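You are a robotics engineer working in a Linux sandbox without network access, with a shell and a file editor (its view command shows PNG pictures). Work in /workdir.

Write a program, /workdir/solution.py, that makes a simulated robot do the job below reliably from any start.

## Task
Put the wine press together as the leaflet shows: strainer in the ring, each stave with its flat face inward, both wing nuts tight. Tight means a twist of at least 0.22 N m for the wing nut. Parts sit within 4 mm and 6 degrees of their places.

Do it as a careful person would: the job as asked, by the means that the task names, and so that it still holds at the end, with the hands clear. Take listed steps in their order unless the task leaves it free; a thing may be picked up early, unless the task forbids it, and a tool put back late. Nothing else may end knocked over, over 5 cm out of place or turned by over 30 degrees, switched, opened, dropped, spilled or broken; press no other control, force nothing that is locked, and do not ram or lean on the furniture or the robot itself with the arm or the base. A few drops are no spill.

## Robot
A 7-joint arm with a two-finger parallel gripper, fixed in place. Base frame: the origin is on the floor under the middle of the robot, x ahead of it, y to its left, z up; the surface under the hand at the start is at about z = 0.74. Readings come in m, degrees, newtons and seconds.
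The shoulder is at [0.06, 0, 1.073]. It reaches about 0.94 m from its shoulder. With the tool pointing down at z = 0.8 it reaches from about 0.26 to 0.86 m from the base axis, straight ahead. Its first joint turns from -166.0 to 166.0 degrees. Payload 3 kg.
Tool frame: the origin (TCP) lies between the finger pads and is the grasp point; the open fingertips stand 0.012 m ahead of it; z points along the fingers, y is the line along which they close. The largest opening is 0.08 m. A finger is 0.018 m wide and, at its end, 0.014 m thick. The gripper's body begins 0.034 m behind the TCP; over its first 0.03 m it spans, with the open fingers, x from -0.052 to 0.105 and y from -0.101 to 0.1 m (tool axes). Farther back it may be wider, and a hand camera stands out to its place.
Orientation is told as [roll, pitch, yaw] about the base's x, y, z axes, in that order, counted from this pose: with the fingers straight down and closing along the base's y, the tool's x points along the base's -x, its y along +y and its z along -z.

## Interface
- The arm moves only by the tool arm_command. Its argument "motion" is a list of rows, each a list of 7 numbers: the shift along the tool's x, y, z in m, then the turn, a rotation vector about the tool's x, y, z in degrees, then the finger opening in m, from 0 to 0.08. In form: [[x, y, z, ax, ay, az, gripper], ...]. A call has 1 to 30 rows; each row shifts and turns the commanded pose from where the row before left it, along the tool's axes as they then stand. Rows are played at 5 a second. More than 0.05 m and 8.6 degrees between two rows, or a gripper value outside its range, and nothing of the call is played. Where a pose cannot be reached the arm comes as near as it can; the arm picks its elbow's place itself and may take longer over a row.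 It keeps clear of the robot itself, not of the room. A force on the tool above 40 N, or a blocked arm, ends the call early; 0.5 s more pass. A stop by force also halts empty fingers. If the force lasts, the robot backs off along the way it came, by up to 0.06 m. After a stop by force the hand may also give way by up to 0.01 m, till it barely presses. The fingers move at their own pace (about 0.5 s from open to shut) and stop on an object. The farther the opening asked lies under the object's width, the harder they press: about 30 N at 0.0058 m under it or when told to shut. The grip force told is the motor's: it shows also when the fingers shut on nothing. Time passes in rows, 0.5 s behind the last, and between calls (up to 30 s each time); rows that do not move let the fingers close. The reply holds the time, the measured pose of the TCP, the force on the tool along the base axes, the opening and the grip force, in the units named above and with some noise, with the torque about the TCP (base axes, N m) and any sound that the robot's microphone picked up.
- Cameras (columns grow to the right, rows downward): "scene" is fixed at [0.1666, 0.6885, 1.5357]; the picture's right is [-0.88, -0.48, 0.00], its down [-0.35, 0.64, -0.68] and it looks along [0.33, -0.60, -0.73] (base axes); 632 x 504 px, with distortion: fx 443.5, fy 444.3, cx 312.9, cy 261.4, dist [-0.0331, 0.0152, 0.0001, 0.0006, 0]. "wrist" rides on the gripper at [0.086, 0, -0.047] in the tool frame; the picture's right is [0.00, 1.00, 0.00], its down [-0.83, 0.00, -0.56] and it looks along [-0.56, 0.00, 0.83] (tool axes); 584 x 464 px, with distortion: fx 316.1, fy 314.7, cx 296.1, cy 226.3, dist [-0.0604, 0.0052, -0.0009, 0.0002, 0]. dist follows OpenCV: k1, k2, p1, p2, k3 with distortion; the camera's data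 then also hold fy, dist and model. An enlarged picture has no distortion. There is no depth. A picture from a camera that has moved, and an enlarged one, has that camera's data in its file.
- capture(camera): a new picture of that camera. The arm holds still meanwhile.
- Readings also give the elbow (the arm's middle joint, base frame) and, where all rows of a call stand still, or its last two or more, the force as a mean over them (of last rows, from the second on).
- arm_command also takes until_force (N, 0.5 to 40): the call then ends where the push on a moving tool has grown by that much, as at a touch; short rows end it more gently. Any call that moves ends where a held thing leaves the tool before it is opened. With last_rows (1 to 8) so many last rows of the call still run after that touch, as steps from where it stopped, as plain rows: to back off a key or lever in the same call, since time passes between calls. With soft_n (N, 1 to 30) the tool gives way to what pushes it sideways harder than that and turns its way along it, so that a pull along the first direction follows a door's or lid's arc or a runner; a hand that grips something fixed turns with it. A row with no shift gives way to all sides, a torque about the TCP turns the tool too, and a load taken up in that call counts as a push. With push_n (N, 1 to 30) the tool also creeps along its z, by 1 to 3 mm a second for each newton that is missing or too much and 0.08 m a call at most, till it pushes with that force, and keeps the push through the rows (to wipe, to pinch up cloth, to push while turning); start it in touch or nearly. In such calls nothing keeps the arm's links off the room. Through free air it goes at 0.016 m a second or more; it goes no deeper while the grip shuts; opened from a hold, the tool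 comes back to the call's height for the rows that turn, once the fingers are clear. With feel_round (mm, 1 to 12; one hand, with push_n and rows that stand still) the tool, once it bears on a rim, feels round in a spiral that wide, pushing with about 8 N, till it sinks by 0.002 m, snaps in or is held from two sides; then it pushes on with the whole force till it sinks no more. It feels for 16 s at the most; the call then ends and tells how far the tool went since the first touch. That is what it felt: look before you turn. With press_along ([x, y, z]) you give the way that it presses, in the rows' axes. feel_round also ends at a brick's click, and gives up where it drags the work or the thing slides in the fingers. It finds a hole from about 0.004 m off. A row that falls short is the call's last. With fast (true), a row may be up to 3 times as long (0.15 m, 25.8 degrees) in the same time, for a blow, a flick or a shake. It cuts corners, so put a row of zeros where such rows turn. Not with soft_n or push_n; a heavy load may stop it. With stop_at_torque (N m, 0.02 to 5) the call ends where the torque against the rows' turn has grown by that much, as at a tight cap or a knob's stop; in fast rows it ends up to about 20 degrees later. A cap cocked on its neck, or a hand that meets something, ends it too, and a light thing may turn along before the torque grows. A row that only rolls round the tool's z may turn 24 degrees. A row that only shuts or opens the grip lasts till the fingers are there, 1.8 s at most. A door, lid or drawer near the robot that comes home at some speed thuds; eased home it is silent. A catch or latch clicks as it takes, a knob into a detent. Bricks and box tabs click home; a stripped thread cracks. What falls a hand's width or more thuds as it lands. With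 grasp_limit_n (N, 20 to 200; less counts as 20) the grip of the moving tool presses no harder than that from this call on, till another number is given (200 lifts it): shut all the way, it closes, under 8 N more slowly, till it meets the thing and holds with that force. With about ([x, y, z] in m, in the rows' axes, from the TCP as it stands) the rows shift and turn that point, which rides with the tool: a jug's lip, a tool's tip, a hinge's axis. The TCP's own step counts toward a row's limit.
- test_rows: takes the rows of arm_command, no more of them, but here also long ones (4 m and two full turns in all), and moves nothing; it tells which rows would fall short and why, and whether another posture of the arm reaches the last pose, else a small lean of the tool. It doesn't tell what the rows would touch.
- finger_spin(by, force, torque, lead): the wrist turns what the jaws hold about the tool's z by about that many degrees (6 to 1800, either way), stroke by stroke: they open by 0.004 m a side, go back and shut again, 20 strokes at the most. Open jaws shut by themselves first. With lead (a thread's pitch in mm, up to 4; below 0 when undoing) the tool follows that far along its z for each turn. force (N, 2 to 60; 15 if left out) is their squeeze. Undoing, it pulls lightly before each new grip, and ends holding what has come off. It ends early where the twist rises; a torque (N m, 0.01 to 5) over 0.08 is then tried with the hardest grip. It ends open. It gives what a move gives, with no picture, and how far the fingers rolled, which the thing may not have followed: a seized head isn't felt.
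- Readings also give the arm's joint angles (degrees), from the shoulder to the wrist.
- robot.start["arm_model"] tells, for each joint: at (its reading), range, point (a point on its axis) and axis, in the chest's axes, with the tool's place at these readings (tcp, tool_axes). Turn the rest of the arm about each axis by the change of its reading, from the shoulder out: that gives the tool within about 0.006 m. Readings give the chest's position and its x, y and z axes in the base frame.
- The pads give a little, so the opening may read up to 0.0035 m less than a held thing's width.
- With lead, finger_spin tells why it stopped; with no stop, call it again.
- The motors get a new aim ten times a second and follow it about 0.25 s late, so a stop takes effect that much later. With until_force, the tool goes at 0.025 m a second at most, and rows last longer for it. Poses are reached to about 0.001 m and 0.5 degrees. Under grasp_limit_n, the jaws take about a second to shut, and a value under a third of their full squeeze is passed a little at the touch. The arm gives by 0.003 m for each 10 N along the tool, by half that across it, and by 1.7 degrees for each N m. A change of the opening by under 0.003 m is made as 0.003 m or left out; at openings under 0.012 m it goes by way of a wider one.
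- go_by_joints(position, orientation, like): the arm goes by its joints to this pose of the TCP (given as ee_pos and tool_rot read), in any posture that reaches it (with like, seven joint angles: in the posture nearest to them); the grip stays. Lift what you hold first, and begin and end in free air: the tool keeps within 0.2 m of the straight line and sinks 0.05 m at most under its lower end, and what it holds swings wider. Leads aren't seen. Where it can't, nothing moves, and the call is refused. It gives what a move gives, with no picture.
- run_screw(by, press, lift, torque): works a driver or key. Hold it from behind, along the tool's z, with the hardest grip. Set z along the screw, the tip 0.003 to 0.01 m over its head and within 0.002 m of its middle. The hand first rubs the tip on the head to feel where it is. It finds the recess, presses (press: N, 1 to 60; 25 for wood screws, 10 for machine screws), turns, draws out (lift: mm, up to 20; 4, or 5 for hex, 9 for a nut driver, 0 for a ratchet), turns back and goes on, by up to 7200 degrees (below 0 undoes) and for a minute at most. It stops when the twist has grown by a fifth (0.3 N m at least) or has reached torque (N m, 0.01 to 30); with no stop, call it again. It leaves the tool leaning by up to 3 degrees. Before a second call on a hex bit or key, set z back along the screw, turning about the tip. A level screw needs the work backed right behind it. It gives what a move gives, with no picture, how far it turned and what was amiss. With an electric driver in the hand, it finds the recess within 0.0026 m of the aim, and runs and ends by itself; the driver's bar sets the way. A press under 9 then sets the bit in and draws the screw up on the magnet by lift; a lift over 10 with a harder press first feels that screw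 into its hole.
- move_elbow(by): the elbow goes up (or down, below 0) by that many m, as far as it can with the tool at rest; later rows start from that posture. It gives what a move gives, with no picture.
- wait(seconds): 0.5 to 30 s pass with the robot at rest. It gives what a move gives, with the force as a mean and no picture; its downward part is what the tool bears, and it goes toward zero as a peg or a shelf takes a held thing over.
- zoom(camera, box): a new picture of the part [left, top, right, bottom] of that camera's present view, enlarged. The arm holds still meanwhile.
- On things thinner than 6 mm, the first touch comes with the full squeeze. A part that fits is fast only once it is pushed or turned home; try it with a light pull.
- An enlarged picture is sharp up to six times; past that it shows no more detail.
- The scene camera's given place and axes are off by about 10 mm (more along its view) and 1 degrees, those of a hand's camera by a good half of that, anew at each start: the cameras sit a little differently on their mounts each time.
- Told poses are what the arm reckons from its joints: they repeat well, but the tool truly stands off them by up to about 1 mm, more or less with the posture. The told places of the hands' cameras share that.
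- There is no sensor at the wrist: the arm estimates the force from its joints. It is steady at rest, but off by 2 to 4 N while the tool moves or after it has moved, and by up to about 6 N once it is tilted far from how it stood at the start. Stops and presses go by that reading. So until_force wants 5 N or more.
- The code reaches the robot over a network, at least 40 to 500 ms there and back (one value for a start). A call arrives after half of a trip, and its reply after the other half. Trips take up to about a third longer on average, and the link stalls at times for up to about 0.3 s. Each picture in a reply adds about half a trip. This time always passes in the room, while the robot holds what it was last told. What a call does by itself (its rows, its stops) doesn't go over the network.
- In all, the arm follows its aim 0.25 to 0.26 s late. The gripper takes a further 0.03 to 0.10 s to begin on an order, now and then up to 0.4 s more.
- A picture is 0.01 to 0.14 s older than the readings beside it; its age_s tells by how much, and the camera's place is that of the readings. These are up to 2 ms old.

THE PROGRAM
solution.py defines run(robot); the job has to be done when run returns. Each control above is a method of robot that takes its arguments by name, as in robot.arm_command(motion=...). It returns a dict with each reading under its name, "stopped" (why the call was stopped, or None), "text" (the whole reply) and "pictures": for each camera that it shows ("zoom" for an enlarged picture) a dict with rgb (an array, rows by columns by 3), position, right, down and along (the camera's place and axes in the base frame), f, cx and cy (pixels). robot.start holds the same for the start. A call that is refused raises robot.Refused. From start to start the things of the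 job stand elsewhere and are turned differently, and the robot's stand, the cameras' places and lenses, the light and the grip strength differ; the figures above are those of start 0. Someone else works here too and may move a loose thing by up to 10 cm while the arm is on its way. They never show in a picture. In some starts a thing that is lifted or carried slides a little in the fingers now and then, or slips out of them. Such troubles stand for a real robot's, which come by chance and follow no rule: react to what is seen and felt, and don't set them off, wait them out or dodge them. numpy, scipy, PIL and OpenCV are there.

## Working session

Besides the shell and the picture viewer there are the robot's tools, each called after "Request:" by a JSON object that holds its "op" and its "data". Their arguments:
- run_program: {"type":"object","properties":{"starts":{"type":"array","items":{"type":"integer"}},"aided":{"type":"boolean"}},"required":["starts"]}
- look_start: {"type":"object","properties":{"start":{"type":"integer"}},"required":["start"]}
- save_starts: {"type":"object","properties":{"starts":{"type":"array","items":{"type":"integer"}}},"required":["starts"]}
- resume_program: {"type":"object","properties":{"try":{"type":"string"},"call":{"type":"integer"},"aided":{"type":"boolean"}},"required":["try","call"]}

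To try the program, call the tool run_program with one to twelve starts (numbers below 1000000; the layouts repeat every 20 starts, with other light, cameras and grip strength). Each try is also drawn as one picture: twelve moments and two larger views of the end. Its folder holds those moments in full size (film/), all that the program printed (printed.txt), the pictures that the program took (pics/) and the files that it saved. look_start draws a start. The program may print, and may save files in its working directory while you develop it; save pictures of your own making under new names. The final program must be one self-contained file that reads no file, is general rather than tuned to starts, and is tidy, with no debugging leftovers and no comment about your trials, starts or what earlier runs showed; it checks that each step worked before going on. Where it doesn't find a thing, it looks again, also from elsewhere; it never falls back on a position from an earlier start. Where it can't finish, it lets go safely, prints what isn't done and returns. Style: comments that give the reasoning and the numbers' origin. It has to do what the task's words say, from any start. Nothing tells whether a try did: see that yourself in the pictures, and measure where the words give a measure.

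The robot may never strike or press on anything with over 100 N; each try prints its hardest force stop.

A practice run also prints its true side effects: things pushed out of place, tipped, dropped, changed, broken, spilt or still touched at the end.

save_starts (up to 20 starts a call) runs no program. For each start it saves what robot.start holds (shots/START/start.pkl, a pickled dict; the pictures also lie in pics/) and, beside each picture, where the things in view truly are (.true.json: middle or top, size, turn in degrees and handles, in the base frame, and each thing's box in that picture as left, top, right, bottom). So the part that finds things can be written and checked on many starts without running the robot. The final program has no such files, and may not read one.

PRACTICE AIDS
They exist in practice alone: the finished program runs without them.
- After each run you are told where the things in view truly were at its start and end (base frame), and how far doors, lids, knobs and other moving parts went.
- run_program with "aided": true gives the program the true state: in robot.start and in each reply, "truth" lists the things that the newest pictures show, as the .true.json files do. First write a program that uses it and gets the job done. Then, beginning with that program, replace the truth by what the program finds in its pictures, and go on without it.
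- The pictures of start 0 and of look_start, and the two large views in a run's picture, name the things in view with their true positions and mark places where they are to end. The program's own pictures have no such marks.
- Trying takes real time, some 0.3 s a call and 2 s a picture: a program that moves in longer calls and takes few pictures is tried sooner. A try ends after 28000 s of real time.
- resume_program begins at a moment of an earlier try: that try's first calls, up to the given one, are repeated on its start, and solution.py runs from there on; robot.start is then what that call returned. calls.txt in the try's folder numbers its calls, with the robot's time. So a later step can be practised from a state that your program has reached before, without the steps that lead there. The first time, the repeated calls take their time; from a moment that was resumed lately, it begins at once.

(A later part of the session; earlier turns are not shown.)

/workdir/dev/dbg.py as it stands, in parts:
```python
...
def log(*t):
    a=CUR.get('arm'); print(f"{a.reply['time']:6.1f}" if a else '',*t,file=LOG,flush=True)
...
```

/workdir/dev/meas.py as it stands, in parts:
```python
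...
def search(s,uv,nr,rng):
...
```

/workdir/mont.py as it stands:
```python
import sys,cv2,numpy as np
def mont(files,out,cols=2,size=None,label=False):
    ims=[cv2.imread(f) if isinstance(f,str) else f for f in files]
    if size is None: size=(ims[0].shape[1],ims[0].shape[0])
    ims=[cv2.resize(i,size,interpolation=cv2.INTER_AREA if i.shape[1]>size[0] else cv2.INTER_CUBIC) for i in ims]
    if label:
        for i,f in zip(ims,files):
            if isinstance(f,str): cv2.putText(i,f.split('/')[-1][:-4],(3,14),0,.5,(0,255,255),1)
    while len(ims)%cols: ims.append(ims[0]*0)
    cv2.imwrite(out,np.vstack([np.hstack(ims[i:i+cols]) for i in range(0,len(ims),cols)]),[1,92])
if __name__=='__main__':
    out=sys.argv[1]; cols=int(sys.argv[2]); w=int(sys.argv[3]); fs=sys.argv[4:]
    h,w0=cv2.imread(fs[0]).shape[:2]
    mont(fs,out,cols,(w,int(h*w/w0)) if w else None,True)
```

```bash
cd /workdir; sed -n 580,770p runs/038_start50/log.txt | cut -c1-175 | grep -v -E "review|_pan|_rack|_crossbar"
```

```text
 558.7 ===== stave 8 0
 558.7   choose 0.6s cost 0 open 0.021 [[0.67, 124.6, 0.0, 0.0], [0.44, 159.33, -0.06, 0.09]]
 563.2   fit 381_stave pic 111  0.9 [ 0.3 -0.6 -0. ][-0.4  0.1  0.2] [[ 0.2402 -0.6463  0.7473] yaw 140.3 lean 0.4]
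 569.1   feel False left [ 0.3  0.4 -0.2] | p [ 0.238  -0.6462  0.8695] pol [125.   0.  -0.] F [-0.9, 0.2, 1.4] T [-0.09, -0.07, 0.08] w 0.0195 
 570.1   fit 382_stave pic 112  0.8 [ 0.8  0.2 -0.4][-0.5  0.2 -0.5] [[ 0.241  -0.6461  0.7469] yaw 139.8 lean 0.9]
 573.9   feel False left [ 0.7  0.1 -0.4] | p [ 0.238  -0.6459  0.8343] pol [124.   1.   0.] F [-0.5, 2.9, 1.6] T [-0.34, -0.03, 0.17] w 0.0195 
 575.8   grip 0.0 44.0 | p [ 0.2378 -0.6457  0.8343] pol [124.   1.   0.] F [-1.4, 3.3, 2.2] T [-0.28, 0.04, 0.17] w 0.0126 
 577.1 take stave 13s 
 577.1   choose 0.3s cost 0 open 0.019 [[0.44, 159.12, -0.16, 0.11]]
 581.6   fit 383_stave pic 113 HELD 0.64 [ 0.8 -0.2 -0.2][ 0.   0.6 -0. ] [[ 0.3053 -0.3653  0.9527] yaw -167.0 lean 0.7]
 581.6   fit 384_stave pic 113 HELD 0.45 [ -0.    5.6 -10.1][ 1.7 -0.9  0. ] [[ 0.3016 -0.3602  0.9428] yaw 13.0 lean 2.1]
 581.6   fit 385_stave pic 113 HELD 0.67 [ 1.   0.4 -1.8][2.6 1.  0. ] [[ 0.3056 -0.3647  0.9512] yaw -166.9 lean 2.8]
 581.6   fit 386_stave pic 113 HELD 0.65 [0. 5. 3.][-1.5  0.8 -0. ] [[ 0.3046 -0.3601  0.944 ] yaw -167.0 lean 1.8]
 581.6   fit 387_stave pic 113 HELD 0.47 [-0.9  8.7  9.3][-4.6  0.7 -0.1] [[ 0.3037 -0.3564  0.9382] yaw -167.1 lean 4.7]
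 581.6   fit 388_stave pic 113 HELD 0.67 [-2.3 15.3 -3.1][-7.2  1.1 -0.2] [[ 0.3056 -0.3646  0.9511] yaw -167.0 lean 3.0]
 581.6   fit 389_stave pic 113 HELD 0.66 [ 2.5 -6.9  1.2][4.7 0.9 0.1] [[ 0.3037 -0.3572  0.9556] yaw -167.0 lean 5.4]
 581.6   fit 390_stave pic 113 HELD 0.53 [-5.1 26.7 -6.8][-16.1   1.   -0.3] [[ 0.3061 -0.3676  0.9512] yaw -167.1 lean 4.0]
 581.6   fit 391_stave pic 113 HELD 0.64 [  5.5 -19.8  -6.3][13.5  0.8  0.4] [[ 0.3034 -0.3557  0.9521] yaw -166.9 lean 6.6]
 581.6   fit 393_ring pic 115  0.88 [0.  0.1 0.8][-0.   0.   0.4] [[ 0.3608 -0.3519  0.7872] yaw -16.5 lean 0.1]
 581.6 bring  9s 
 581.6 bring  9s 
 589.9   feel False left [ 0.1 -0.3 -0.6] | p [ 0.3043 -0.3655  0.9026] pol [160.  -1.   0.] F [-0.2, 1.6, 1.0] T [-0.24, 0.02, 0.2] w 0.0123 
 590.9   fit 394_stave pic 116 HELD 0.71 [ 0.5  0.2 -0.5][0.3 0.3 0. ] [[ 0.3056 -0.365   0.8147] yaw -166.2 lean 0.4]
 590.9   fit 395_stave pic 116 HELD 0.36 [ 0.  -0.9 -9.7][-3.3 -0.3  0. ] [[ 0.3028 -0.3667  0.8055] yaw 13.9 lean 3.3]
 590.9   fit 396_stave pic 116 HELD 0.71 [ 0.5  0.4 -1.2][2.1 0.4 0. ] [[ 0.3056 -0.3648  0.814 ] yaw -166.1 lean 2.1]
 590.9   fit 397_stave pic 116 HELD 0.54 [-0.9  7.1  3.7][-3.2  0.3 -0.1] [[ 0.304  -0.3582  0.8069] yaw -166.3 lean 3.2]
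 590.9   fit 398_stave pic 116 HELD 0.56 [-1.   8.2 14.5][-4.1  0.3 -0.1] [[ 0.3037 -0.3571  0.8057] yaw -166.3 lean 4.1]
 590.9   fit 399_stave pic 116 HELD 0.73 [-3.2 15.8 -4.1][-5.8  0.8 -0.2] [[ 0.3055 -0.3642  0.8124] yaw -166.2 lean 4.2]
 590.9   fit 400_stave pic 116 HELD 0.67 [  4.  -14.6  -2.2][11.8  0.3  0.2] [[ 0.3056 -0.365   0.8143] yaw -166.1 lean 1.8]
 590.9   fit 401_stave pic 116 HELD 0.5 [-2.5  9.  -7.9][-3.6 -0.2  0. ] [[ 0.3098 -0.3854  0.8125] yaw -166.0 lean 16.4]
 590.9   fit 402_stave pic 116 HELD 0.58 [  5.1 -19.3  -2.6][13.4  0.3  0.3] [[ 0.3032 -0.3553  0.8179] yaw -166.2 lean 6.6]
 590.9   fit 403_ring pic 117  0.89 [-0.2 -0.8 -0.7][-0.  0.  0.] [[ 0.3606 -0.3527  0.7865] yaw -16.5 lean 0.1]
 595.1   feel True left [  0.1   0.  -16. ] | p [ 0.3043 -0.3673  0.8928] pol [160.  -1.   1.] F [-1.1, 3.5, 3.7] T [-0.15, -0.03, 0.18] w 0.0123 stopped in row 2: the force o
 596.1   fit 404_stave pic 118 HELD 0.7 [-0.2  0.3  0.4][-0.2  0.   0. ] [[ 0.3052 -0.3658  0.8051] yaw -166.6 lean 0.2]
 596.1   fit 405_stave pic 118 HELD 0.35 [ 0.7 -7.  -7.5][-5.4  0.2  0.1] [[ 0.3038 -0.3736  0.7971] yaw 13.5 lean 5.3]
 596.1   fit 406_stave pic 118 HELD 0.61 [-0.2 -0.1  0.2][ 1.1 -0.   0. ] [[ 0.3052 -0.3662  0.8048] yaw -166.6 lean 1.1]
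 596.1   fit 407_stave pic 118 HELD 0.53 [-1.7  7.2  4.7][-4.9 -0.1 -0.1] [[ 0.3036 -0.3588  0.7973] yaw -166.7 lean 5.0]
 596.1   fit 408_stave pic 118 HELD 0.48 [-0.2  1.2 14.5][-0.1 -0.2 -0. ] [[ 0.3048 -0.3648  0.7951] yaw -166.6 lean 0.2]
 596.1   fit 409_stave pic 118 HELD 0.75 [-3.7 15.1 -2.8][-6.6  0.4 -0.2] [[ 0.3053 -0.3659  0.803 ] yaw -166.6 lean 3.4]
 596.1   fit 410_stave pic 118 HELD 0.69 [  3.2 -14.6  -0.9][ 9.6 -0.   0.2] [[ 0.3052 -0.3658  0.8052] yaw -166.6 lean 0.4]
 596.1   fit 411_stave pic 118 HELD 0.53 [-4.3 16.5 -6.1][-9.7  0.3 -0.3] [[ 0.3082 -0.379   0.8035] yaw -166.4 lean 10.2]
 596.1   fit 412_stave pic 118 HELD 0.55 [  4.4 -19.9  -1. ][12.2 -0.1  0.2] [[ 0.3031 -0.3566  0.8093] yaw -166.7 lean 7.8]
 599.3   feel False left [-0.7 -0.3  0.2] | p [ 0.3053 -0.367   0.9012] pol [159.  -1.   1.] F [-2.0, 0.7, 0.6] T [-0.12, -0.25, 0.08] w 0.0123 
 600.2   fit 413_stave pic 119 HELD 0.56 [ 0.1 -0.5  0.3][ 0.8  0.1 -0. ] [[ 0.3051 -0.3666  0.8138] yaw -166.7 lean 0.7]
 600.2   fit 414_stave pic 119 HELD 0.42 [  7.3 -24.8  -1.5][-7.1  0.1  0.2] [[ 0.3104 -0.3913  0.812 ] yaw 13.5 lean 7.0]
 600.2   fit 415_stave pic 119 HELD 0.6 [ 0.1 -0.2 -0.2][ 0.3  0.1 -0. ] [[ 0.3051 -0.3662  0.8132] yaw -166.7 lean 0.4]
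 600.2   fit 416_stave pic 119 HELD 0.6 [-1.4  7.1  3.9][-3.9  0.  -0.1] [[ 0.3033 -0.3589  0.8053] yaw -166.7 lean 4.0]
 600.2   fit 417_stave pic 119 HELD 0.57 [-1.8  9.4 15.1][-5.4 -0.  -0.1] [[ 0.3026 -0.3567  0.8045] yaw -166.8 lean 5.5]
 600.2   fit 418_stave pic 119 HELD 0.72 [-3.6 15.5 -3.8][-5.9  0.6 -0.2] [[ 0.3049 -0.3654  0.8108] yaw -166.6 lean 4.0]
 600.2   fit 419_stave pic 119 HELD 0.58 [  3.4 -15.   -2. ][11.6  0.   0.2] [[ 0.305  -0.3663  0.813 ] yaw -166.6 lean 1.5]
 600.2   fit 420_stave pic 119 HELD 0.67 [-6.1 26.1 -7.5][-13.8   0.6  -0.4] [[ 0.3058 -0.3692  0.8108] yaw -166.6 lean 6.1]
 600.2   fit 421_stave pic 119 HELD 0.52 [  4.  -18.3  -1.9][12.2 -0.   0.2] [[ 0.3023 -0.3551  0.8172] yaw -166.8 lean 7.9]
 600.2   fit 422_ring pic 120  0.9 [-0.3  0.2  0.1][ 0. -0. -0.] [[ 0.3603 -0.3526  0.7866] yaw -16.5 lean 0.1]
 604.6   feel True left [ -0.5  -0.  -15.2] | p [ 0.3072 -0.3737  0.8939] pol [160.  -0.   5.] F [-1.0, 2.0, 3.8] T [-0.32, -0.1, 0.04] w 0.0123 stopped in row 3: the force on
 605.6   fit 423_stave pic 121 HELD 0.52 [ 0.1 -0.7 -0.1][-0.7 -0.3 -0. ] [[ 0.3055 -0.3668  0.8037] yaw -166.6 lean 0.8]
 605.6   fit 424_stave pic 121 HELD 0.4 [ 1.8 -2.2  1. ][ 2.6 -0.  -0.1] [[ 0.3067 -0.3683  0.8048] yaw 13.3 lean 2.5]
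 605.6   fit 425_stave pic 121 HELD 0.6 [ 0.3 -1.2  2. ][-3.3 -0.3 -0.1] [[ 0.3057 -0.3673  0.8058] yaw -166.7 lean 3.3]
 605.6   fit 426_stave pic 121 HELD 0.57 [ 0.4 -0.4 12.5][-4.7 -0.5 -0.1] [[ 0.3051 -0.3657  0.8044] yaw -166.7 lean 4.7]
 605.6   fit 427_stave pic 121 HELD 0.42 [  4.3 -11.5  18. ][4.5 0.3 0.1] [[ 0.3085 -0.376   0.798 ] yaw -166.5 lean 4.5]
 605.6   fit 428_stave pic 121 HELD 0.5 [ 3.  -9.1 -0.8][4.9 0.5 0. ] [[ 0.312  -0.3905  0.803 ] yaw -166.2 lean 14.9]
 605.6   fit 429_stave pic 121 HELD 0.61 [  3.7 -16.3  -0.7][ 6.7 -0.4  0.2] [[ 0.3056 -0.3672  0.8059] yaw -166.7 lean 3.3]
 605.6   fit 430_stave pic 121 HELD 0.46 [-1.3  7.5 -4. ][-5.   0.2 -0.2] [[ 0.3114 -0.3889  0.8025] yaw -166.2 lean 15.1]
 605.6   fit 431_stave pic 121 HELD 0.61 [  6.8 -30.3  -6. ][15.4 -0.5  0.4] [[ 0.3055 -0.3668  0.806 ] yaw -166.7 lean 4.5]
 607.2   choose 0.3s cost 0 open 0.019 [[0.45, 159.83, -0.14, 3.93]]
 610.1   fit 432_stave pic 122 HELD 0.72 [0.6 0.6 1.2][-0.8  0.2 -0. ] [[ 0.3057 -0.3656  0.9529] yaw -166.6 lean 1.2]
 610.1   fit 433_stave pic 122 HELD 0.4 [1.5 0.9 1.3][ 1.  -0.1 -0. ] [[ 0.3056 -0.3656  0.9529] yaw 13.4 lean 1.3]
 610.1   fit 434_stave pic 122 HELD 0.72 [0.6 0.5 1.3][-1.   0.2 -0. ] [[ 0.3058 -0.3657  0.953 ] yaw -166.6 lean 1.3]
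 610.1   fit 435_stave pic 122 HELD 0.77 [ 1.1  0.  13.2][-2.2  0.2 -0.1] [[ 0.3058 -0.3654  0.9529] yaw -166.6 lean 2.5]
 610.1   fit 436_stave pic 122 HELD 0.67 [ 0.4  3.5 19.7][-6.9 -0.  -0.2] [[ 0.3045 -0.3612  0.9474] yaw -166.8 lean 7.3]
 610.1   fit 437_stave pic 122 HELD 0.72 [-3.  15.9  1.1][-10.9   0.2  -0.3] [[ 0.3058 -0.3657  0.9529] yaw -166.6 lean 1.2]
 610.1   fit 438_stave pic 122 HELD 0.75 [  4.1 -14.4  -1.1][7.6 0.2 0.2] [[ 0.3058 -0.3655  0.9531] yaw -166.6 lean 2.7]
 610.1   fit 439_stave pic 122 HELD 0.5 [-5.5 25.  -2.1][-18.1   0.1  -0.5] [[ 0.3069 -0.3715  0.9527] yaw -166.5 lean 1.6]
 610.1   fit 440_stave pic 122 HELD 0.69 [  6.9 -27.   -8.5][14.2  0.   0.4] [[ 0.3053 -0.3636  0.9509] yaw -166.7 lean 6.1]
 610.1   fit 442_ring pic 124  0.85 [0.8 0.7 0.7][-0.   0.   0.1] [[ 0.3611 -0.3519  0.7873] yaw -16.4 lean 0.1]
 610.1 bring  8s 
 610.1 bring  8s 
 618.6   feel False left [ 0.4 -0.6  0.5] | p [ 0.3057 -0.3701  0.903 ] pol [160.  -1.   3.] F [0.1, 0.2, 1.2] T [-0.07, 0.0, 0.19] w 0.0123 
 619.6   fit 443_stave pic 125 HELD 0.59 [-0.4 -0.5  0.5][-0.3 -0.3 -0. ] [[ 0.305  -0.3652  0.8145] yaw -166.3 lean 0.5]
 619.6   fit 444_stave pic 125 HELD 0.5 [ 3.  -5.  -1.4][-3.5 -0.2  0.2] [[ 0.3064 -0.3701  0.8126] yaw 13.9 lean 3.4]
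 619.6   fit 445_stave pic 125 HELD 0.68 [-0.3  0.1 -0.8][1.1 0.2 0. ] [[ 0.305  -0.3645  0.8131] yaw -166.3 lean 1.0]
 619.6   fit 446_stave pic 125 HELD 0.71 [-1.6  6.5  4.7][-4.5  0.1 -0.2] [[ 0.3033 -0.3576  0.8067] yaw -166.5 lean 4.6]
 619.6   fit 447_stave pic 125 HELD 0.5 [-1.6  6.4 16.8][-5.6 -0.5 -0.1] [[ 0.3029 -0.3573  0.8067] yaw -166.4 lean 5.7]
 619.6   fit 448_stave pic 125 HELD 0.69 [-4.  15.3 -1.3][-8.8  0.2 -0.3] [[ 0.305  -0.3645  0.813 ] yaw -166.3 lean 1.1]
 619.6   fit 449_stave pic 125 HELD 0.55 [  3.6 -15.4  -1.4][ 8.3 -0.1  0.2] [[ 0.3054 -0.3651  0.8149] yaw -166.3 lean 1.8]
 619.6   fit 450_stave pic 125 HELD 0.58 [-3.9 13.2 -6.8][-5.5 -0.1 -0.1] [[ 0.3088 -0.3814  0.8107] yaw -165.9 lean 14.4]
 619.6   fit 451_stave pic 125 HELD 0.59 [  3.9 -19.4  -1.6][ 9.9 -0.4  0.2] [[ 0.3024 -0.3547  0.8196] yaw -166.6 lean 10.2]
 619.6   fit 452_ring pic 126  0.89 [-0.5 -0.7 -0.8][ 0.  -0.  -0.1] [[ 0.3606 -0.3526  0.7865] yaw -16.5 lean 0.1]
 623.7   feel True left [ 1.  -0.2 -7.1] | p [ 0.305  -0.3707  0.8928] pol [160.  -2.  -1.] F [-0.9, 0.5, 0.6] T [-0.05, -0.05, 0.11] w 0.0123 stopped in row 2: the force on t
 624.9   STOP 3 {'until_force': 10} | p [ 0.3054 -0.3705  0.8927] pol [160.  -2.  -1.] F [-1.2, 1.3, 1.4] T [-0.22, -0.24, 0.11] w 0.0123 stopped in row 3: the force on the to
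 624.9   feel True left [ 0.6 -0.4 -7. ] | p [ 0.3054 -0.3705  0.8927] pol [160.  -2.  -1.] F [-1.2, 1.3, 1.4] T [-0.22, -0.24, 0.11] w 0.0123 stopped in row 3: the force on t
 625.9   fit 453_stave pic 127 HELD 0.59 [-0.2  0.1 -0.4][-0.1 -0.2 -0. ] [[ 0.304  -0.3653  0.7952] yaw -166.3 lean 0.6]
 625.9   fit 454_stave pic 127 HELD 0.35 [-0.6 -8.6 -7.5][-2.7  0.9  0. ] [[ 0.3026 -0.3743  0.7881] yaw 13.7 lean 2.8]
 625.9   fit 455_stave pic 127 HELD 0.61 [ 1.2 -6.4  8.8][ 2.  -0.6  0. ] [[ 0.3054 -0.3719  0.8044] yaw -166.3 lean 2.1]
 625.9   fit 456_stave pic 127 HELD 0.51 [ 0.9 -4.  18.7][-0.1 -0.7 -0. ] [[ 0.3048 -0.3699  0.8023] yaw -166.3 lean 1.1]
 625.9   fit 457_stave pic 127 HELD 0.41 [ 1.5 -5.3  6. ][ 2.2 -0.4  0. ] [[ 0.3051 -0.3716  0.7776] yaw -166.3 lean 2.2]
 625.9   fit 458_stave pic 127 HELD 0.67 [ 1.3 -2.2  6.6][ 2.6 -0.   0.1] [[ 0.3095 -0.3841  0.8028] yaw -165.9 lean 12.5]
 625.9   fit 459_stave pic 127 HELD 0.53 [  3.3 -15.4  -0. ][ 3.5 -0.7 -0. ] [[ 0.3036 -0.3646  0.7979] yaw -166.5 lean 6.8]
 625.9   fit 460_stave pic 127 HELD 0.61 [-2.7 14.1  5.1][-10.9   0.   -0.3] [[ 0.3095 -0.3839  0.8047] yaw -166.0 lean 8.9]
 625.9   fit 461_stave pic 127 HELD 0.51 [  6.9 -30.6   1.5][11.9 -0.6  0.1] [[ 0.3036 -0.3641  0.8047] yaw -166.6 lean 8.3]
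 625.9 set_in  75s 
 628.5   grip 0.02 0.2 | p [ 0.3055 -0.3705  0.8927] pol [160.  -2.  -1.] F [-0.9, 0.9, 0.7] T [-0.25, -0.15, 0.11] w 0.0204 
 629.9 let_go  5s 
 631.8   fit 462_stave pic 128  0.48 [ 0.5 -0.4  3.6][ 1.4 -0.3 -1.8] [[ 0.3056 -0.3663  0.7942] yaw -168.2 lean 1.4]
 631.8   fit 463_stave pic 128  0.46 [ 0.5 -0.2 -0.6][ 0.2 -0.3 -1.8] [[ 0.3056 -0.3661  0.7959] yaw -168.3 lean 0.4]
 631.8 inspect stave 2s (array([0.0005, 0.001 , 0.0036]), np.float64(2.2885646190219293))
 631.8   choose 0.5s cost 0 open 0.000 [[0.44, 160.94, 0.0, 0.0]]
 637.0   feel False left [-0.1  0.2 -0.1] | p [ 0.3059 -0.3639  0.9173] pol [161.   0.   0.] F [-0.9, 2.3, 2.1] T [-0.32, -0.09, 0.02] w 0.0 
 638.5   feel False left [-0.1 -0.4  0.1] | p [ 0.3059 -0.3633  0.9035] pol [161.  -0.   0.] F [-1.3, 2.4, -0.1] T [-0.4, -0.13, 0.15] w 0.0 
 639.5 press  4s 
 641.4   fit 464_stave pic 129  0.56 [0.5 0.  1.8][ 0.4 -0.6 -0.6] [[ 0.3056 -0.3658  0.7923] yaw -167.0 lean 0.8]
 641.4   fit 465_stave pic 129  0.51 [ 0.9 -1.4 -1. ][ 1.2 -0.6 -0.6] [[ 0.306  -0.3673  0.7956] yaw -167.1 lean 1.3]
 641.4 inspect stave 2s (array([0.0009, 0.0005, 0.0018]), np.float64(0.8951751093423993))
 641.4 ===== stave 9 0
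 641.4   choose 0.6s cost 0 open 0.021 [[0.66, 131.16, 0.0, 0.0], [0.47, 190.19, -0.06, 0.09]]
 646.2   fit 467_stave pic 131  0.74 [ 1.2 -0.7  0.1][-0.7  0.1  0.1] [[ 0.1653 -0.656   0.7474] yaw 140.2 lean 0.7]
 652.2   feel False left [ 0.3 -0.4 -0.5] | p [ 0.1627 -0.6557  0.8699] pol [131.   0.   0.] F [-1.2, 0.5, 1.8] T [-0.04, -0.09, 0.06] w 0.021 
 653.2   fit 468_stave pic 132  0.81 [ 0.4  0.1 -0.7][ 0.2  0.2 -0.6] [[ 0.1657 -0.6559  0.7466] yaw 139.6 lean 0.6]
 656.9   feel False left [ 0.6 -0.1 -0.1] | p [ 0.1631 -0.6552  0.8338] pol [131.   0.   0.] F [-0.4, 0.4, 1.1] T [-0.04, 0.01, 0.09] w 0.021 
 658.8   grip 0.0 43.5 | p [ 0.1636 -0.6554  0.8342] pol [130.   0.   0.] F [-2.3, 1.0, 1.3] T [-0.05, -0.06, 0.03] w 0.0126 
 660.0 take stave 13s 
 660.0   choose 0.4s cost 0 open 0.019 [[0.47, 189.79, -0.44, -0.1]]
 665.3   fit 469_stave pic 133 HELD 0.5 [ 2.2 -3.2 -2.1][ 1.   0.5 -0. ] [[ 0.3205 -0.3948  0.9501] yaw -136.7 lean 1.2]
 665.3   fit 470_stave pic 133 HELD 0.33 [-0.8 -1.2 -2.6][ 1.3  0.1 -0. ] [[ 0.3153 -0.3947  0.9496] yaw 43.3 lean 1.2]
 665.3   fit 471_stave pic 133 HELD 0.53 [ 2.2 -3.1 -6.6][ 0.1  0.6 -0. ] [[ 0.3205 -0.3946  0.9456] yaw -136.7 lean 0.6]
 665.3   fit 472_stave pic 133 HELD 0.75 [ 0.9 -1.3 -5.4][-1.9  0.6 -0.1] [[ 0.3192 -0.3929  0.9348] yaw -136.8 lean 1.9]
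 665.3   fit 473_stave pic 133 HELD 0.71 [ 0.9 -1.3  6. ][-1.   0.6 -0.1] [[ 0.3192 -0.393   0.9343] yaw -136.8 lean 1.1]
 665.3   fit 474_stave pic 133 HELD 0.49 [ -4.6   4.4 -10.5][-4.9  0.6 -0.1] [[ 0.324  -0.3982  0.943 ] yaw -136.7 lean 5.2]
 665.3   fit 475_stave pic 133 HELD 0.46 [  7.5 -10.4  -8.8][8.3 0.1 0.1] [[ 0.3155 -0.3908  0.9447] yaw -136.7 lean 1.7]
 665.3   fit 476_stave pic 133 HELD 0.38 [ -8.3   5.8 -12.9][-3.6 -0.7  0.2] [[ 0.3304 -0.4076  0.9446] yaw -136.6 lean 16.5]
 665.3   fit 477_stave pic 133 HELD 0.44 [ 14.9 -18.5  -7.3][12.3 -0.3 -0. ] [[ 0.3128 -0.388   0.9502] yaw -136.8 lean 7.7]
 665.3   fit 479_ring pic 135  0.92 [0.5 0.6 0.5][-0.  0.  0.] [[ 0.3611 -0.352   0.787 ] yaw -16.5 lean 0.1]
 665.3 bring  8s 
 665.3 bring  8s 
 673.2   feel False left [-0.7  0.9  0.2] | p [ 0.3172 -0.3888  0.9187] pol [190.  -1.  -2.] F [0.1, 0.6, 1.9] T [-0.08, -0.01, 0.16] w 0.0093 
 674.2   fit 480_stave pic 136 HELD 0.73 [-0.4 -0.9 -0.1][ 1.  -0.3  0. ] [[ 0.32   -0.3932  0.8136] yaw -136.4 lean 1.0]
 674.2   fit 481_stave pic 136 HELD 0.52 [ 2.2 -2.3  0.9][-1.6  0.   0. ] [[ 0.3224 -0.3946  0.8146] yaw 43.5 lean 1.5]
 674.2   fit 482_stave pic 136 HELD 0.73 [-0.5 -1.  -0.1][ 1.  -0.4 -0. ] [[ 0.3199 -0.3933  0.8136] yaw -136.5 lean 1.1]
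 674.2   fit 483_stave pic 136 HELD 0.73 [-0.6 -0.5 11.9][ 1.  -0.4 -0. ] [[ 0.3199 -0.3933  0.8136] yaw -136.5 lean 1.1]
 674.2   fit 484_stave pic 136 HELD 0.39 [ 3.1 -3.   8.2][3.3 0.1 0.1] [[ 0.3236 -0.3962  0.7979] yaw -136.4 lean 3.2]
 674.2   fit 485_stave pic 136 HELD 0.73 [-12.9  12.3  -2.6][-8.9 -0.2 -0.1] [[ 0.3199 -0.3932  0.8135] yaw -136.4 lean 1.1]
 674.2   fit 486_stave pic 136 HELD 0.71 [ 12.2 -14.4  -0.1][ 9.9 -0.5  0. ] [[ 0.3201 -0.3933  0.8144] yaw -136.6 lean 0.6]
 674.2   fit 487_stave pic 136 HELD 0.72 [-24.9  25.   -8.2][-18.9  -0.1  -0.2] [[ 0.3199 -0.3932  0.8135] yaw -136.4 lean 1.1]
 674.2   fit 488_stave pic 136 HELD 0.62 [ 21.4 -24.6  -3.1][17.4 -0.7  0.1] [[ 0.3171 -0.3905  0.8153] yaw -136.6 lean 2.8]
 674.2   fit 489_ring pic 137  0.93 [-0.3 -0.8 -0.2][ 0. -0. -0.] [[ 0.3608 -0.3527  0.7868] yaw -16.5 lean 0.1]
 678.3   feel True left [ -0.8   0.9 -16.7] | p [ 0.3182 -0.3902  0.9106] pol [190.  -1.  -1.] F [-0.5, 0.5, 1.9] T [-0.1, 0.02, 0.11] w 0.0093 stopped in row 3: the force on 
 679.3   fit 490_stave pic 138 HELD 0.76 [-0.5  0.4  0.1][-1.2 -0.  -0.1] [[ 0.3199 -0.3923  0.8056] yaw -136.5 lean 1.2]
 679.3   fit 491_stave pic 138 HELD 0.4 [ 20.8 -23.3   1.7][-11.3   0.4   0.1] [[ 0.3412 -0.4159  0.8073] yaw 43.6 lean 11.2]
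 679.3   fit 492_stave pic 138 HELD 0.76 [-0.5  0.3  0.2][-1.2 -0.  -0.1] [[ 0.3199 -0.3923  0.8057] yaw -136.5 lean 1.3]
 679.3   fit 493_stave pic 138 HELD 0.64 [ 1.7 -1.7 12.2][ 1.  0. -0.] [[ 0.3221 -0.3946  0.8057] yaw -136.5 lean 0.9]
 679.3   fit 494_stave pic 138 HELD 0.4 [ 7.3 -7.8  8.8][ 6.7 -0.2  0.1] [[ 0.3278 -0.4009  0.7903] yaw -136.4 lean 6.6]
 679.3   fit 495_stave pic 138 HELD 0.48 [-1.8  1.9 -3.6][-0.9  0.2  0. ] [[ 0.3311 -0.4039  0.8041] yaw -136.3 lean 9.0]
 679.3   fit 496_stave pic 138 HELD 0.75 [ 12.  -13.   -0.8][ 8.8 -0.1  0. ] [[ 0.3199 -0.3922  0.8057] yaw -136.5 lean 1.3]
 679.3   fit 497_stave pic 138 HELD 0.56 [-25.5  26.   -8.5][-19.6   0.   -0.2] [[ 0.3194 -0.3926  0.8045] yaw -136.4 lean 0.3]
 679.3   fit 498_stave pic 138 HELD 0.76 [ 24.2 -26.   -5. ][18.8 -0.1  0.2] [[ 0.3199 -0.3922  0.8057] yaw -136.5 lean 1.3]
 682.4   feel False left [ 0.  -0.5 -0.2] | p [ 0.3165 -0.3877  0.9189] pol [190.  -1.  -2.] F [-1.3, 0.4, -1.5] T [-0.15, -0.07, 0.09] w 0.0093 
 683.4   fit 499_stave pic 139 HELD 0.76 [ 0.5 -0.5  0.6][-0.   0.  -0.1] [[ 0.3192 -0.3922  0.8146] yaw -136.6 lean 0.5]
 683.4   fit 500_stave pic 139 HELD 0.53 [ 3.3 -3.   1.2][-2.1 -0.1 -0. ] [[ 0.3221 -0.3947  0.8152] yaw 43.5 lean 1.8]
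 683.4   fit 501_stave pic 139 HELD 0.76 [ 0.5 -0.5  0.7][-0.1  0.  -0.1] [[ 0.3192 -0.3922  0.8147] yaw -136.6 lean 0.5]
 683.4   fit 502_stave pic 139 HELD 0.76 [ 0.3 -0.  12.7][-0.1 -0.  -0.1] [[ 0.3192 -0.3922  0.8147] yaw -136.6 lean 0.5]
 683.4   fit 503_stave pic 139 HELD 0.42 [ 4.8 -4.3  9.4][4.9 0.1 0.1] [[ 0.3237 -0.3969  0.7994] yaw -136.5 lean 4.6]
 683.4   fit 504_stave pic 139 HELD 0.73 [-12.1  13.   -2.7][-8.8  0.3 -0.1] [[ 0.3191 -0.3919  0.8137] yaw -136.5 lean 0.9]
 683.4   fit 505_stave pic 139 HELD 0.76 [ 13.  -13.8  -0.1][ 9.9 -0.1  0.1] [[ 0.3192 -0.3922  0.8147] yaw -136.6 lean 0.5]
 683.4   fit 506_stave pic 139 HELD 0.72 [-24.2  25.7  -8.2][-18.8   0.4  -0.3] [[ 0.3191 -0.3919  0.8137] yaw -136.5 lean 0.9]
 683.4   fit 507_stave pic 139 HELD 0.77 [ 25.2 -26.9  -4. ][19.9 -0.1  0.2] [[ 0.3193 -0.3922  0.8148] yaw -136.6 lean 0.5]
 683.4   fit 508_ring pic 140  0.93 [-0.3  0.2 -0.3][ 0. -0. -0.] [[ 0.3604 -0.3525  0.7864] yaw -16.5 lean 0.1]
 688.2   feel False left [ 0.2  0.5 -2. ] | p [ 0.3155 -0.388   0.8947] pol [190.  -0.  -2.] F [0.9, 1.0, 5.6] T [-0.22, -0.09, 0.09] w 0.0093 
 689.1   fit 509_stave pic 141 HELD 0.8 [-0.6  1.1 -0.2][-0.4  0.  -0.1] [[ 0.3186 -0.3908  0.7903] yaw -136.7 lean 0.6]
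 689.1   fit 510_stave pic 141 HELD 0.53 [ 22.4 -21.9  -2.8][-9.  -0.7  0.2] [[ 0.3415 -0.4138  0.7877] yaw 43.5 lean 8.9]
 689.1   fit 511_stave pic 141 HELD 0.8 [-0.6  1.1 -0.2][-0.4  0.  -0.1] [[ 0.3186 -0.3908  0.7903] yaw -136.7 lean 0.6]
 689.1   fit 512_stave pic 141 HELD 0.8 [-0.9  1.6 11.8][-0.4  0.  -0.1] [[ 0.3185 -0.3907  0.7902] yaw -136.7 lean 0.6]
 689.1   fit 513_stave pic 141 HELD 0.54 [-0.7  2.   9.9][-1.4  0.2 -0.1] [[ 0.3188 -0.3906  0.7764] yaw -136.8 lean 1.7]
 689.1   fit 514_stave pic 141 HELD 0.54 [-0.9  1.4 -3.5][0.2 0.1 0. ] [[ 0.3305 -0.4036  0.7895] yaw -136.5 lean 10.0]
 689.1   fit 515_stave pic 141 HELD 0.81 [ 11.8 -12.2  -0.8][ 9.6 -0.   0.1] [[ 0.3185 -0.3907  0.7903] yaw -136.7 lean 0.6]
 689.1   fit 516_stave pic 141 HELD 0.72 [-22.   24.   -8.1][-17.9   0.1  -0.3] [[ 0.3213 -0.3937  0.7905] yaw -136.7 lean 2.0]
 689.1   fit 517_stave pic 141 HELD 0.68 [ 23.  -24.3  -4.5][18.5 -0.1  0.2] [[ 0.3176 -0.3899  0.7905] yaw -136.7 lean 1.7]
 689.1 set_in  40s 
 692.2   grip 0.02 0.1 | p [ 0.3155 -0.388   0.8947] pol [190.  -0.  -2.] F [-0.1, 2.5, 1.1] T [-0.2, 0.0, 0.11] w 0.0201 
 693.3 let_go  4s 
 695.2   fit 518_stave pic 142  0.95 [0.4 0.6 0.2][-0.4  0.4 -0.9] [[ 0.3194 -0.3912  0.7907] yaw -137.5 lean 0.6]
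 695.2   fit 519_stave pic 142  0.94 [ 0.4  0.5 -5.5][-0.5  0.4 -0.9] [[ 0.3195 -0.3912  0.791 ] yaw -137.5 lean 0.7]
 695.2 inspect stave 2s (array([0.0003, 0.    , 0.0002]), np.float64(1.114873985949126))
```

```bash
cd /workdir; d=runs/038_start50; python3 mont.py v/a.jpg 3 584 $d/383_stave.jpg $d/394_stave.jpg $d/399_stave.jpg $d/453_stave.jpg $d/462_stave.jpg $d/464_stave.jpg; 
# inspection agreements over all recent runs
python3 - <<'P'
import glob,re,collections
rows=[]
for f in sorted(glob.glob('/workdir/runs/03[5-8]_*/log.txt')):
    L=open(f).read().split('\n')
    for i,l in enumerate(L):
        m=re.search(r'inspect (\w+)',l)
        if m and '!!' not in l:
            s=[float(re.search(r'pic \d+ +([\d.]+)',L[i-k])[1]) for k in (1,2)]
            rows.append((m[1],max(s),f.split('/')[-2],l[:110]))
import numpy as np
for n in ('ring','strainer','stave','hoop','crossbar'):
    v=np.array([r[1] for r in rows if r[0]==n]); print(n,len(v),np.percentile(v,[0,1,5,25,50]).round(2))
for r in sorted([r for r in rows if r[0]=='stave'],key=lambda r:r[1])[:25]: print(r)
P
```

```text
ring 39 [0.68 0.68 0.74 0.97 1.  ]
strainer 37 [0.82 0.82 0.85 0.89 0.92]
stave 436 [0.48 0.74 0.83 0.88 0.92]
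hoop 35 [0.72 0.77 0.88 0.92 0.93]
crossbar 34 [0.79 0.79 0.8  0.84 0.86]
('stave', 0.48, '038_start50', ' 631.8 inspect stave 2s (array([0.0005, 0.001 , 0.0036]), np.float64(2.2885646190219293))')
('stave', 0.56, '038_start50', ' 641.4 inspect stave 2s (array([0.0009, 0.0005, 0.0018]), np.float64(0.8951751093423993))')
('stave', 0.7, '038_start44', ' 955.2 inspect stave 3s (array([ 0.0004, -0.0002,  0.0004]), np.float64(0.8041679564181722))')
('stave', 0.7, '038_start50', ' 558.7 inspect stave 2s (array([-0.0001, -0.0004,  0.0001]), np.float64(1.0182881179661487))')
('stave', 0.73, '038_start47', ' 571.7 inspect stave 2s (array([ 0.0007, -0.0005, -0.    ]), np.float64(1.062063359211805))')
('stave', 0.76, '035_start5', ' 642.7 inspect stave 5s (array([ 0.0005, -0.0014,  0.0003]), np.float64(0.8170352734768525))')
('stave', 0.76, '038_start44', ' 873.7 inspect stave 2s (array([0.0004, 0.0009, 0.0005]), np.float64(0.6118304688799442))')
('stave', 0.77, '035_start5', ' 692.4 inspect stave 2s (array([-0.0003,  0.0009, -0.0002]), np.float64(1.6858560018308801))')
('stave', 0.77, '035_start7', ' 805.8 inspect stave 2s (array([ 0.0003, -0.    ,  0.0004]), np.float64(0.5362952630353655))')
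('stave', 0.77, '037_start12', ' 745.5 inspect stave 2s (array([0.001 , 0.0002, 0.0003]), np.float64(0.6805758571160156))')
('stave', 0.78, '035_start5', ' 846.7 inspect stave 2s (array([-0.0005, -0.0002, -0.0005]), np.float64(0.73538686752339))')
('stave', 0.78, '037_start23', ' 440.5 inspect stave 2s (array([ 0.    , -0.0006, -0.0004]), np.float64(0.4859171788520406))')
('stave', 0.78, '038_start50', ' 790.7 inspect stave 2s (array([-0.0007,  0.    , -0.001 ]), np.float64(0.9589744095743272))')
('stave', 0.8, '035_start5', ' 356.9 inspect stave 2s (array([-0.0006, -0.0001, -0.0005]), np.float64(0.5838563975313977))')
('stave', 0.8, '035_start5', ' 740.6 inspect stave 2s (array([0.0003, 0.    , 0.    ]), np.float64(0.5004036571521782))')
('stave', 0.8, '037_start12', ' 796.2 inspect stave 2s (array([-0.0004,  0.0005,  0.0004]), np.float64(0.7622798067295682))')
('stave', 0.81, '036_start18', ' 620.0 inspect stave 2s (array([-0.0001,  0.0007,  0.0002]), np.float64(0.4685718094268341))')
('stave', 0.81, '037_start12', ' 440.9 inspect stave 2s (array([-0.0005,  0.0003,  0.0002]), np.float64(0.6646520720857717))')
('stave', 0.82, '035_start7', ' 374.0 inspect stave 2s (array([ 0.0005, -0.0001,  0.0003]), np.float64(0.5597764289564965))')
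('stave', 0.82, '038_start47', ' 947.8 inspect stave 2s (array([-0.0004,  0.0001,  0.0002]), np.float64(1.4239207485333276))')
('stave', 0.82, '038_start50', ' 382.7 inspect stave 2s (array([-0.0006, -0.0002,  0.0003]), np.float64(0.6496127161160038))')
('stave', 0.82, '038_start50', ' 515.0 inspect stave 2s (array([ 0.0002, -0.001 ,  0.0002]), np.float64(0.8241803053482843))')
('stave', 0.83, '036_start15', ' 631.8 inspect stave 4s (array([-0.0003, -0.0004,  0.0004]), np.float64(0.3937688638232289))')
('stave', 0.83, '038_start43', ' 945.1 inspect stave 2s (array([0.0001, 0.    , 0.0003]), np.float64(0.5188849958706295))')
('stave', 0.83, '038_start44', ' 607.8 inspect stave 2s (array([ 0.0003, -0.0006, -0.0005]), np.float64(0.44817790259387086))')
```

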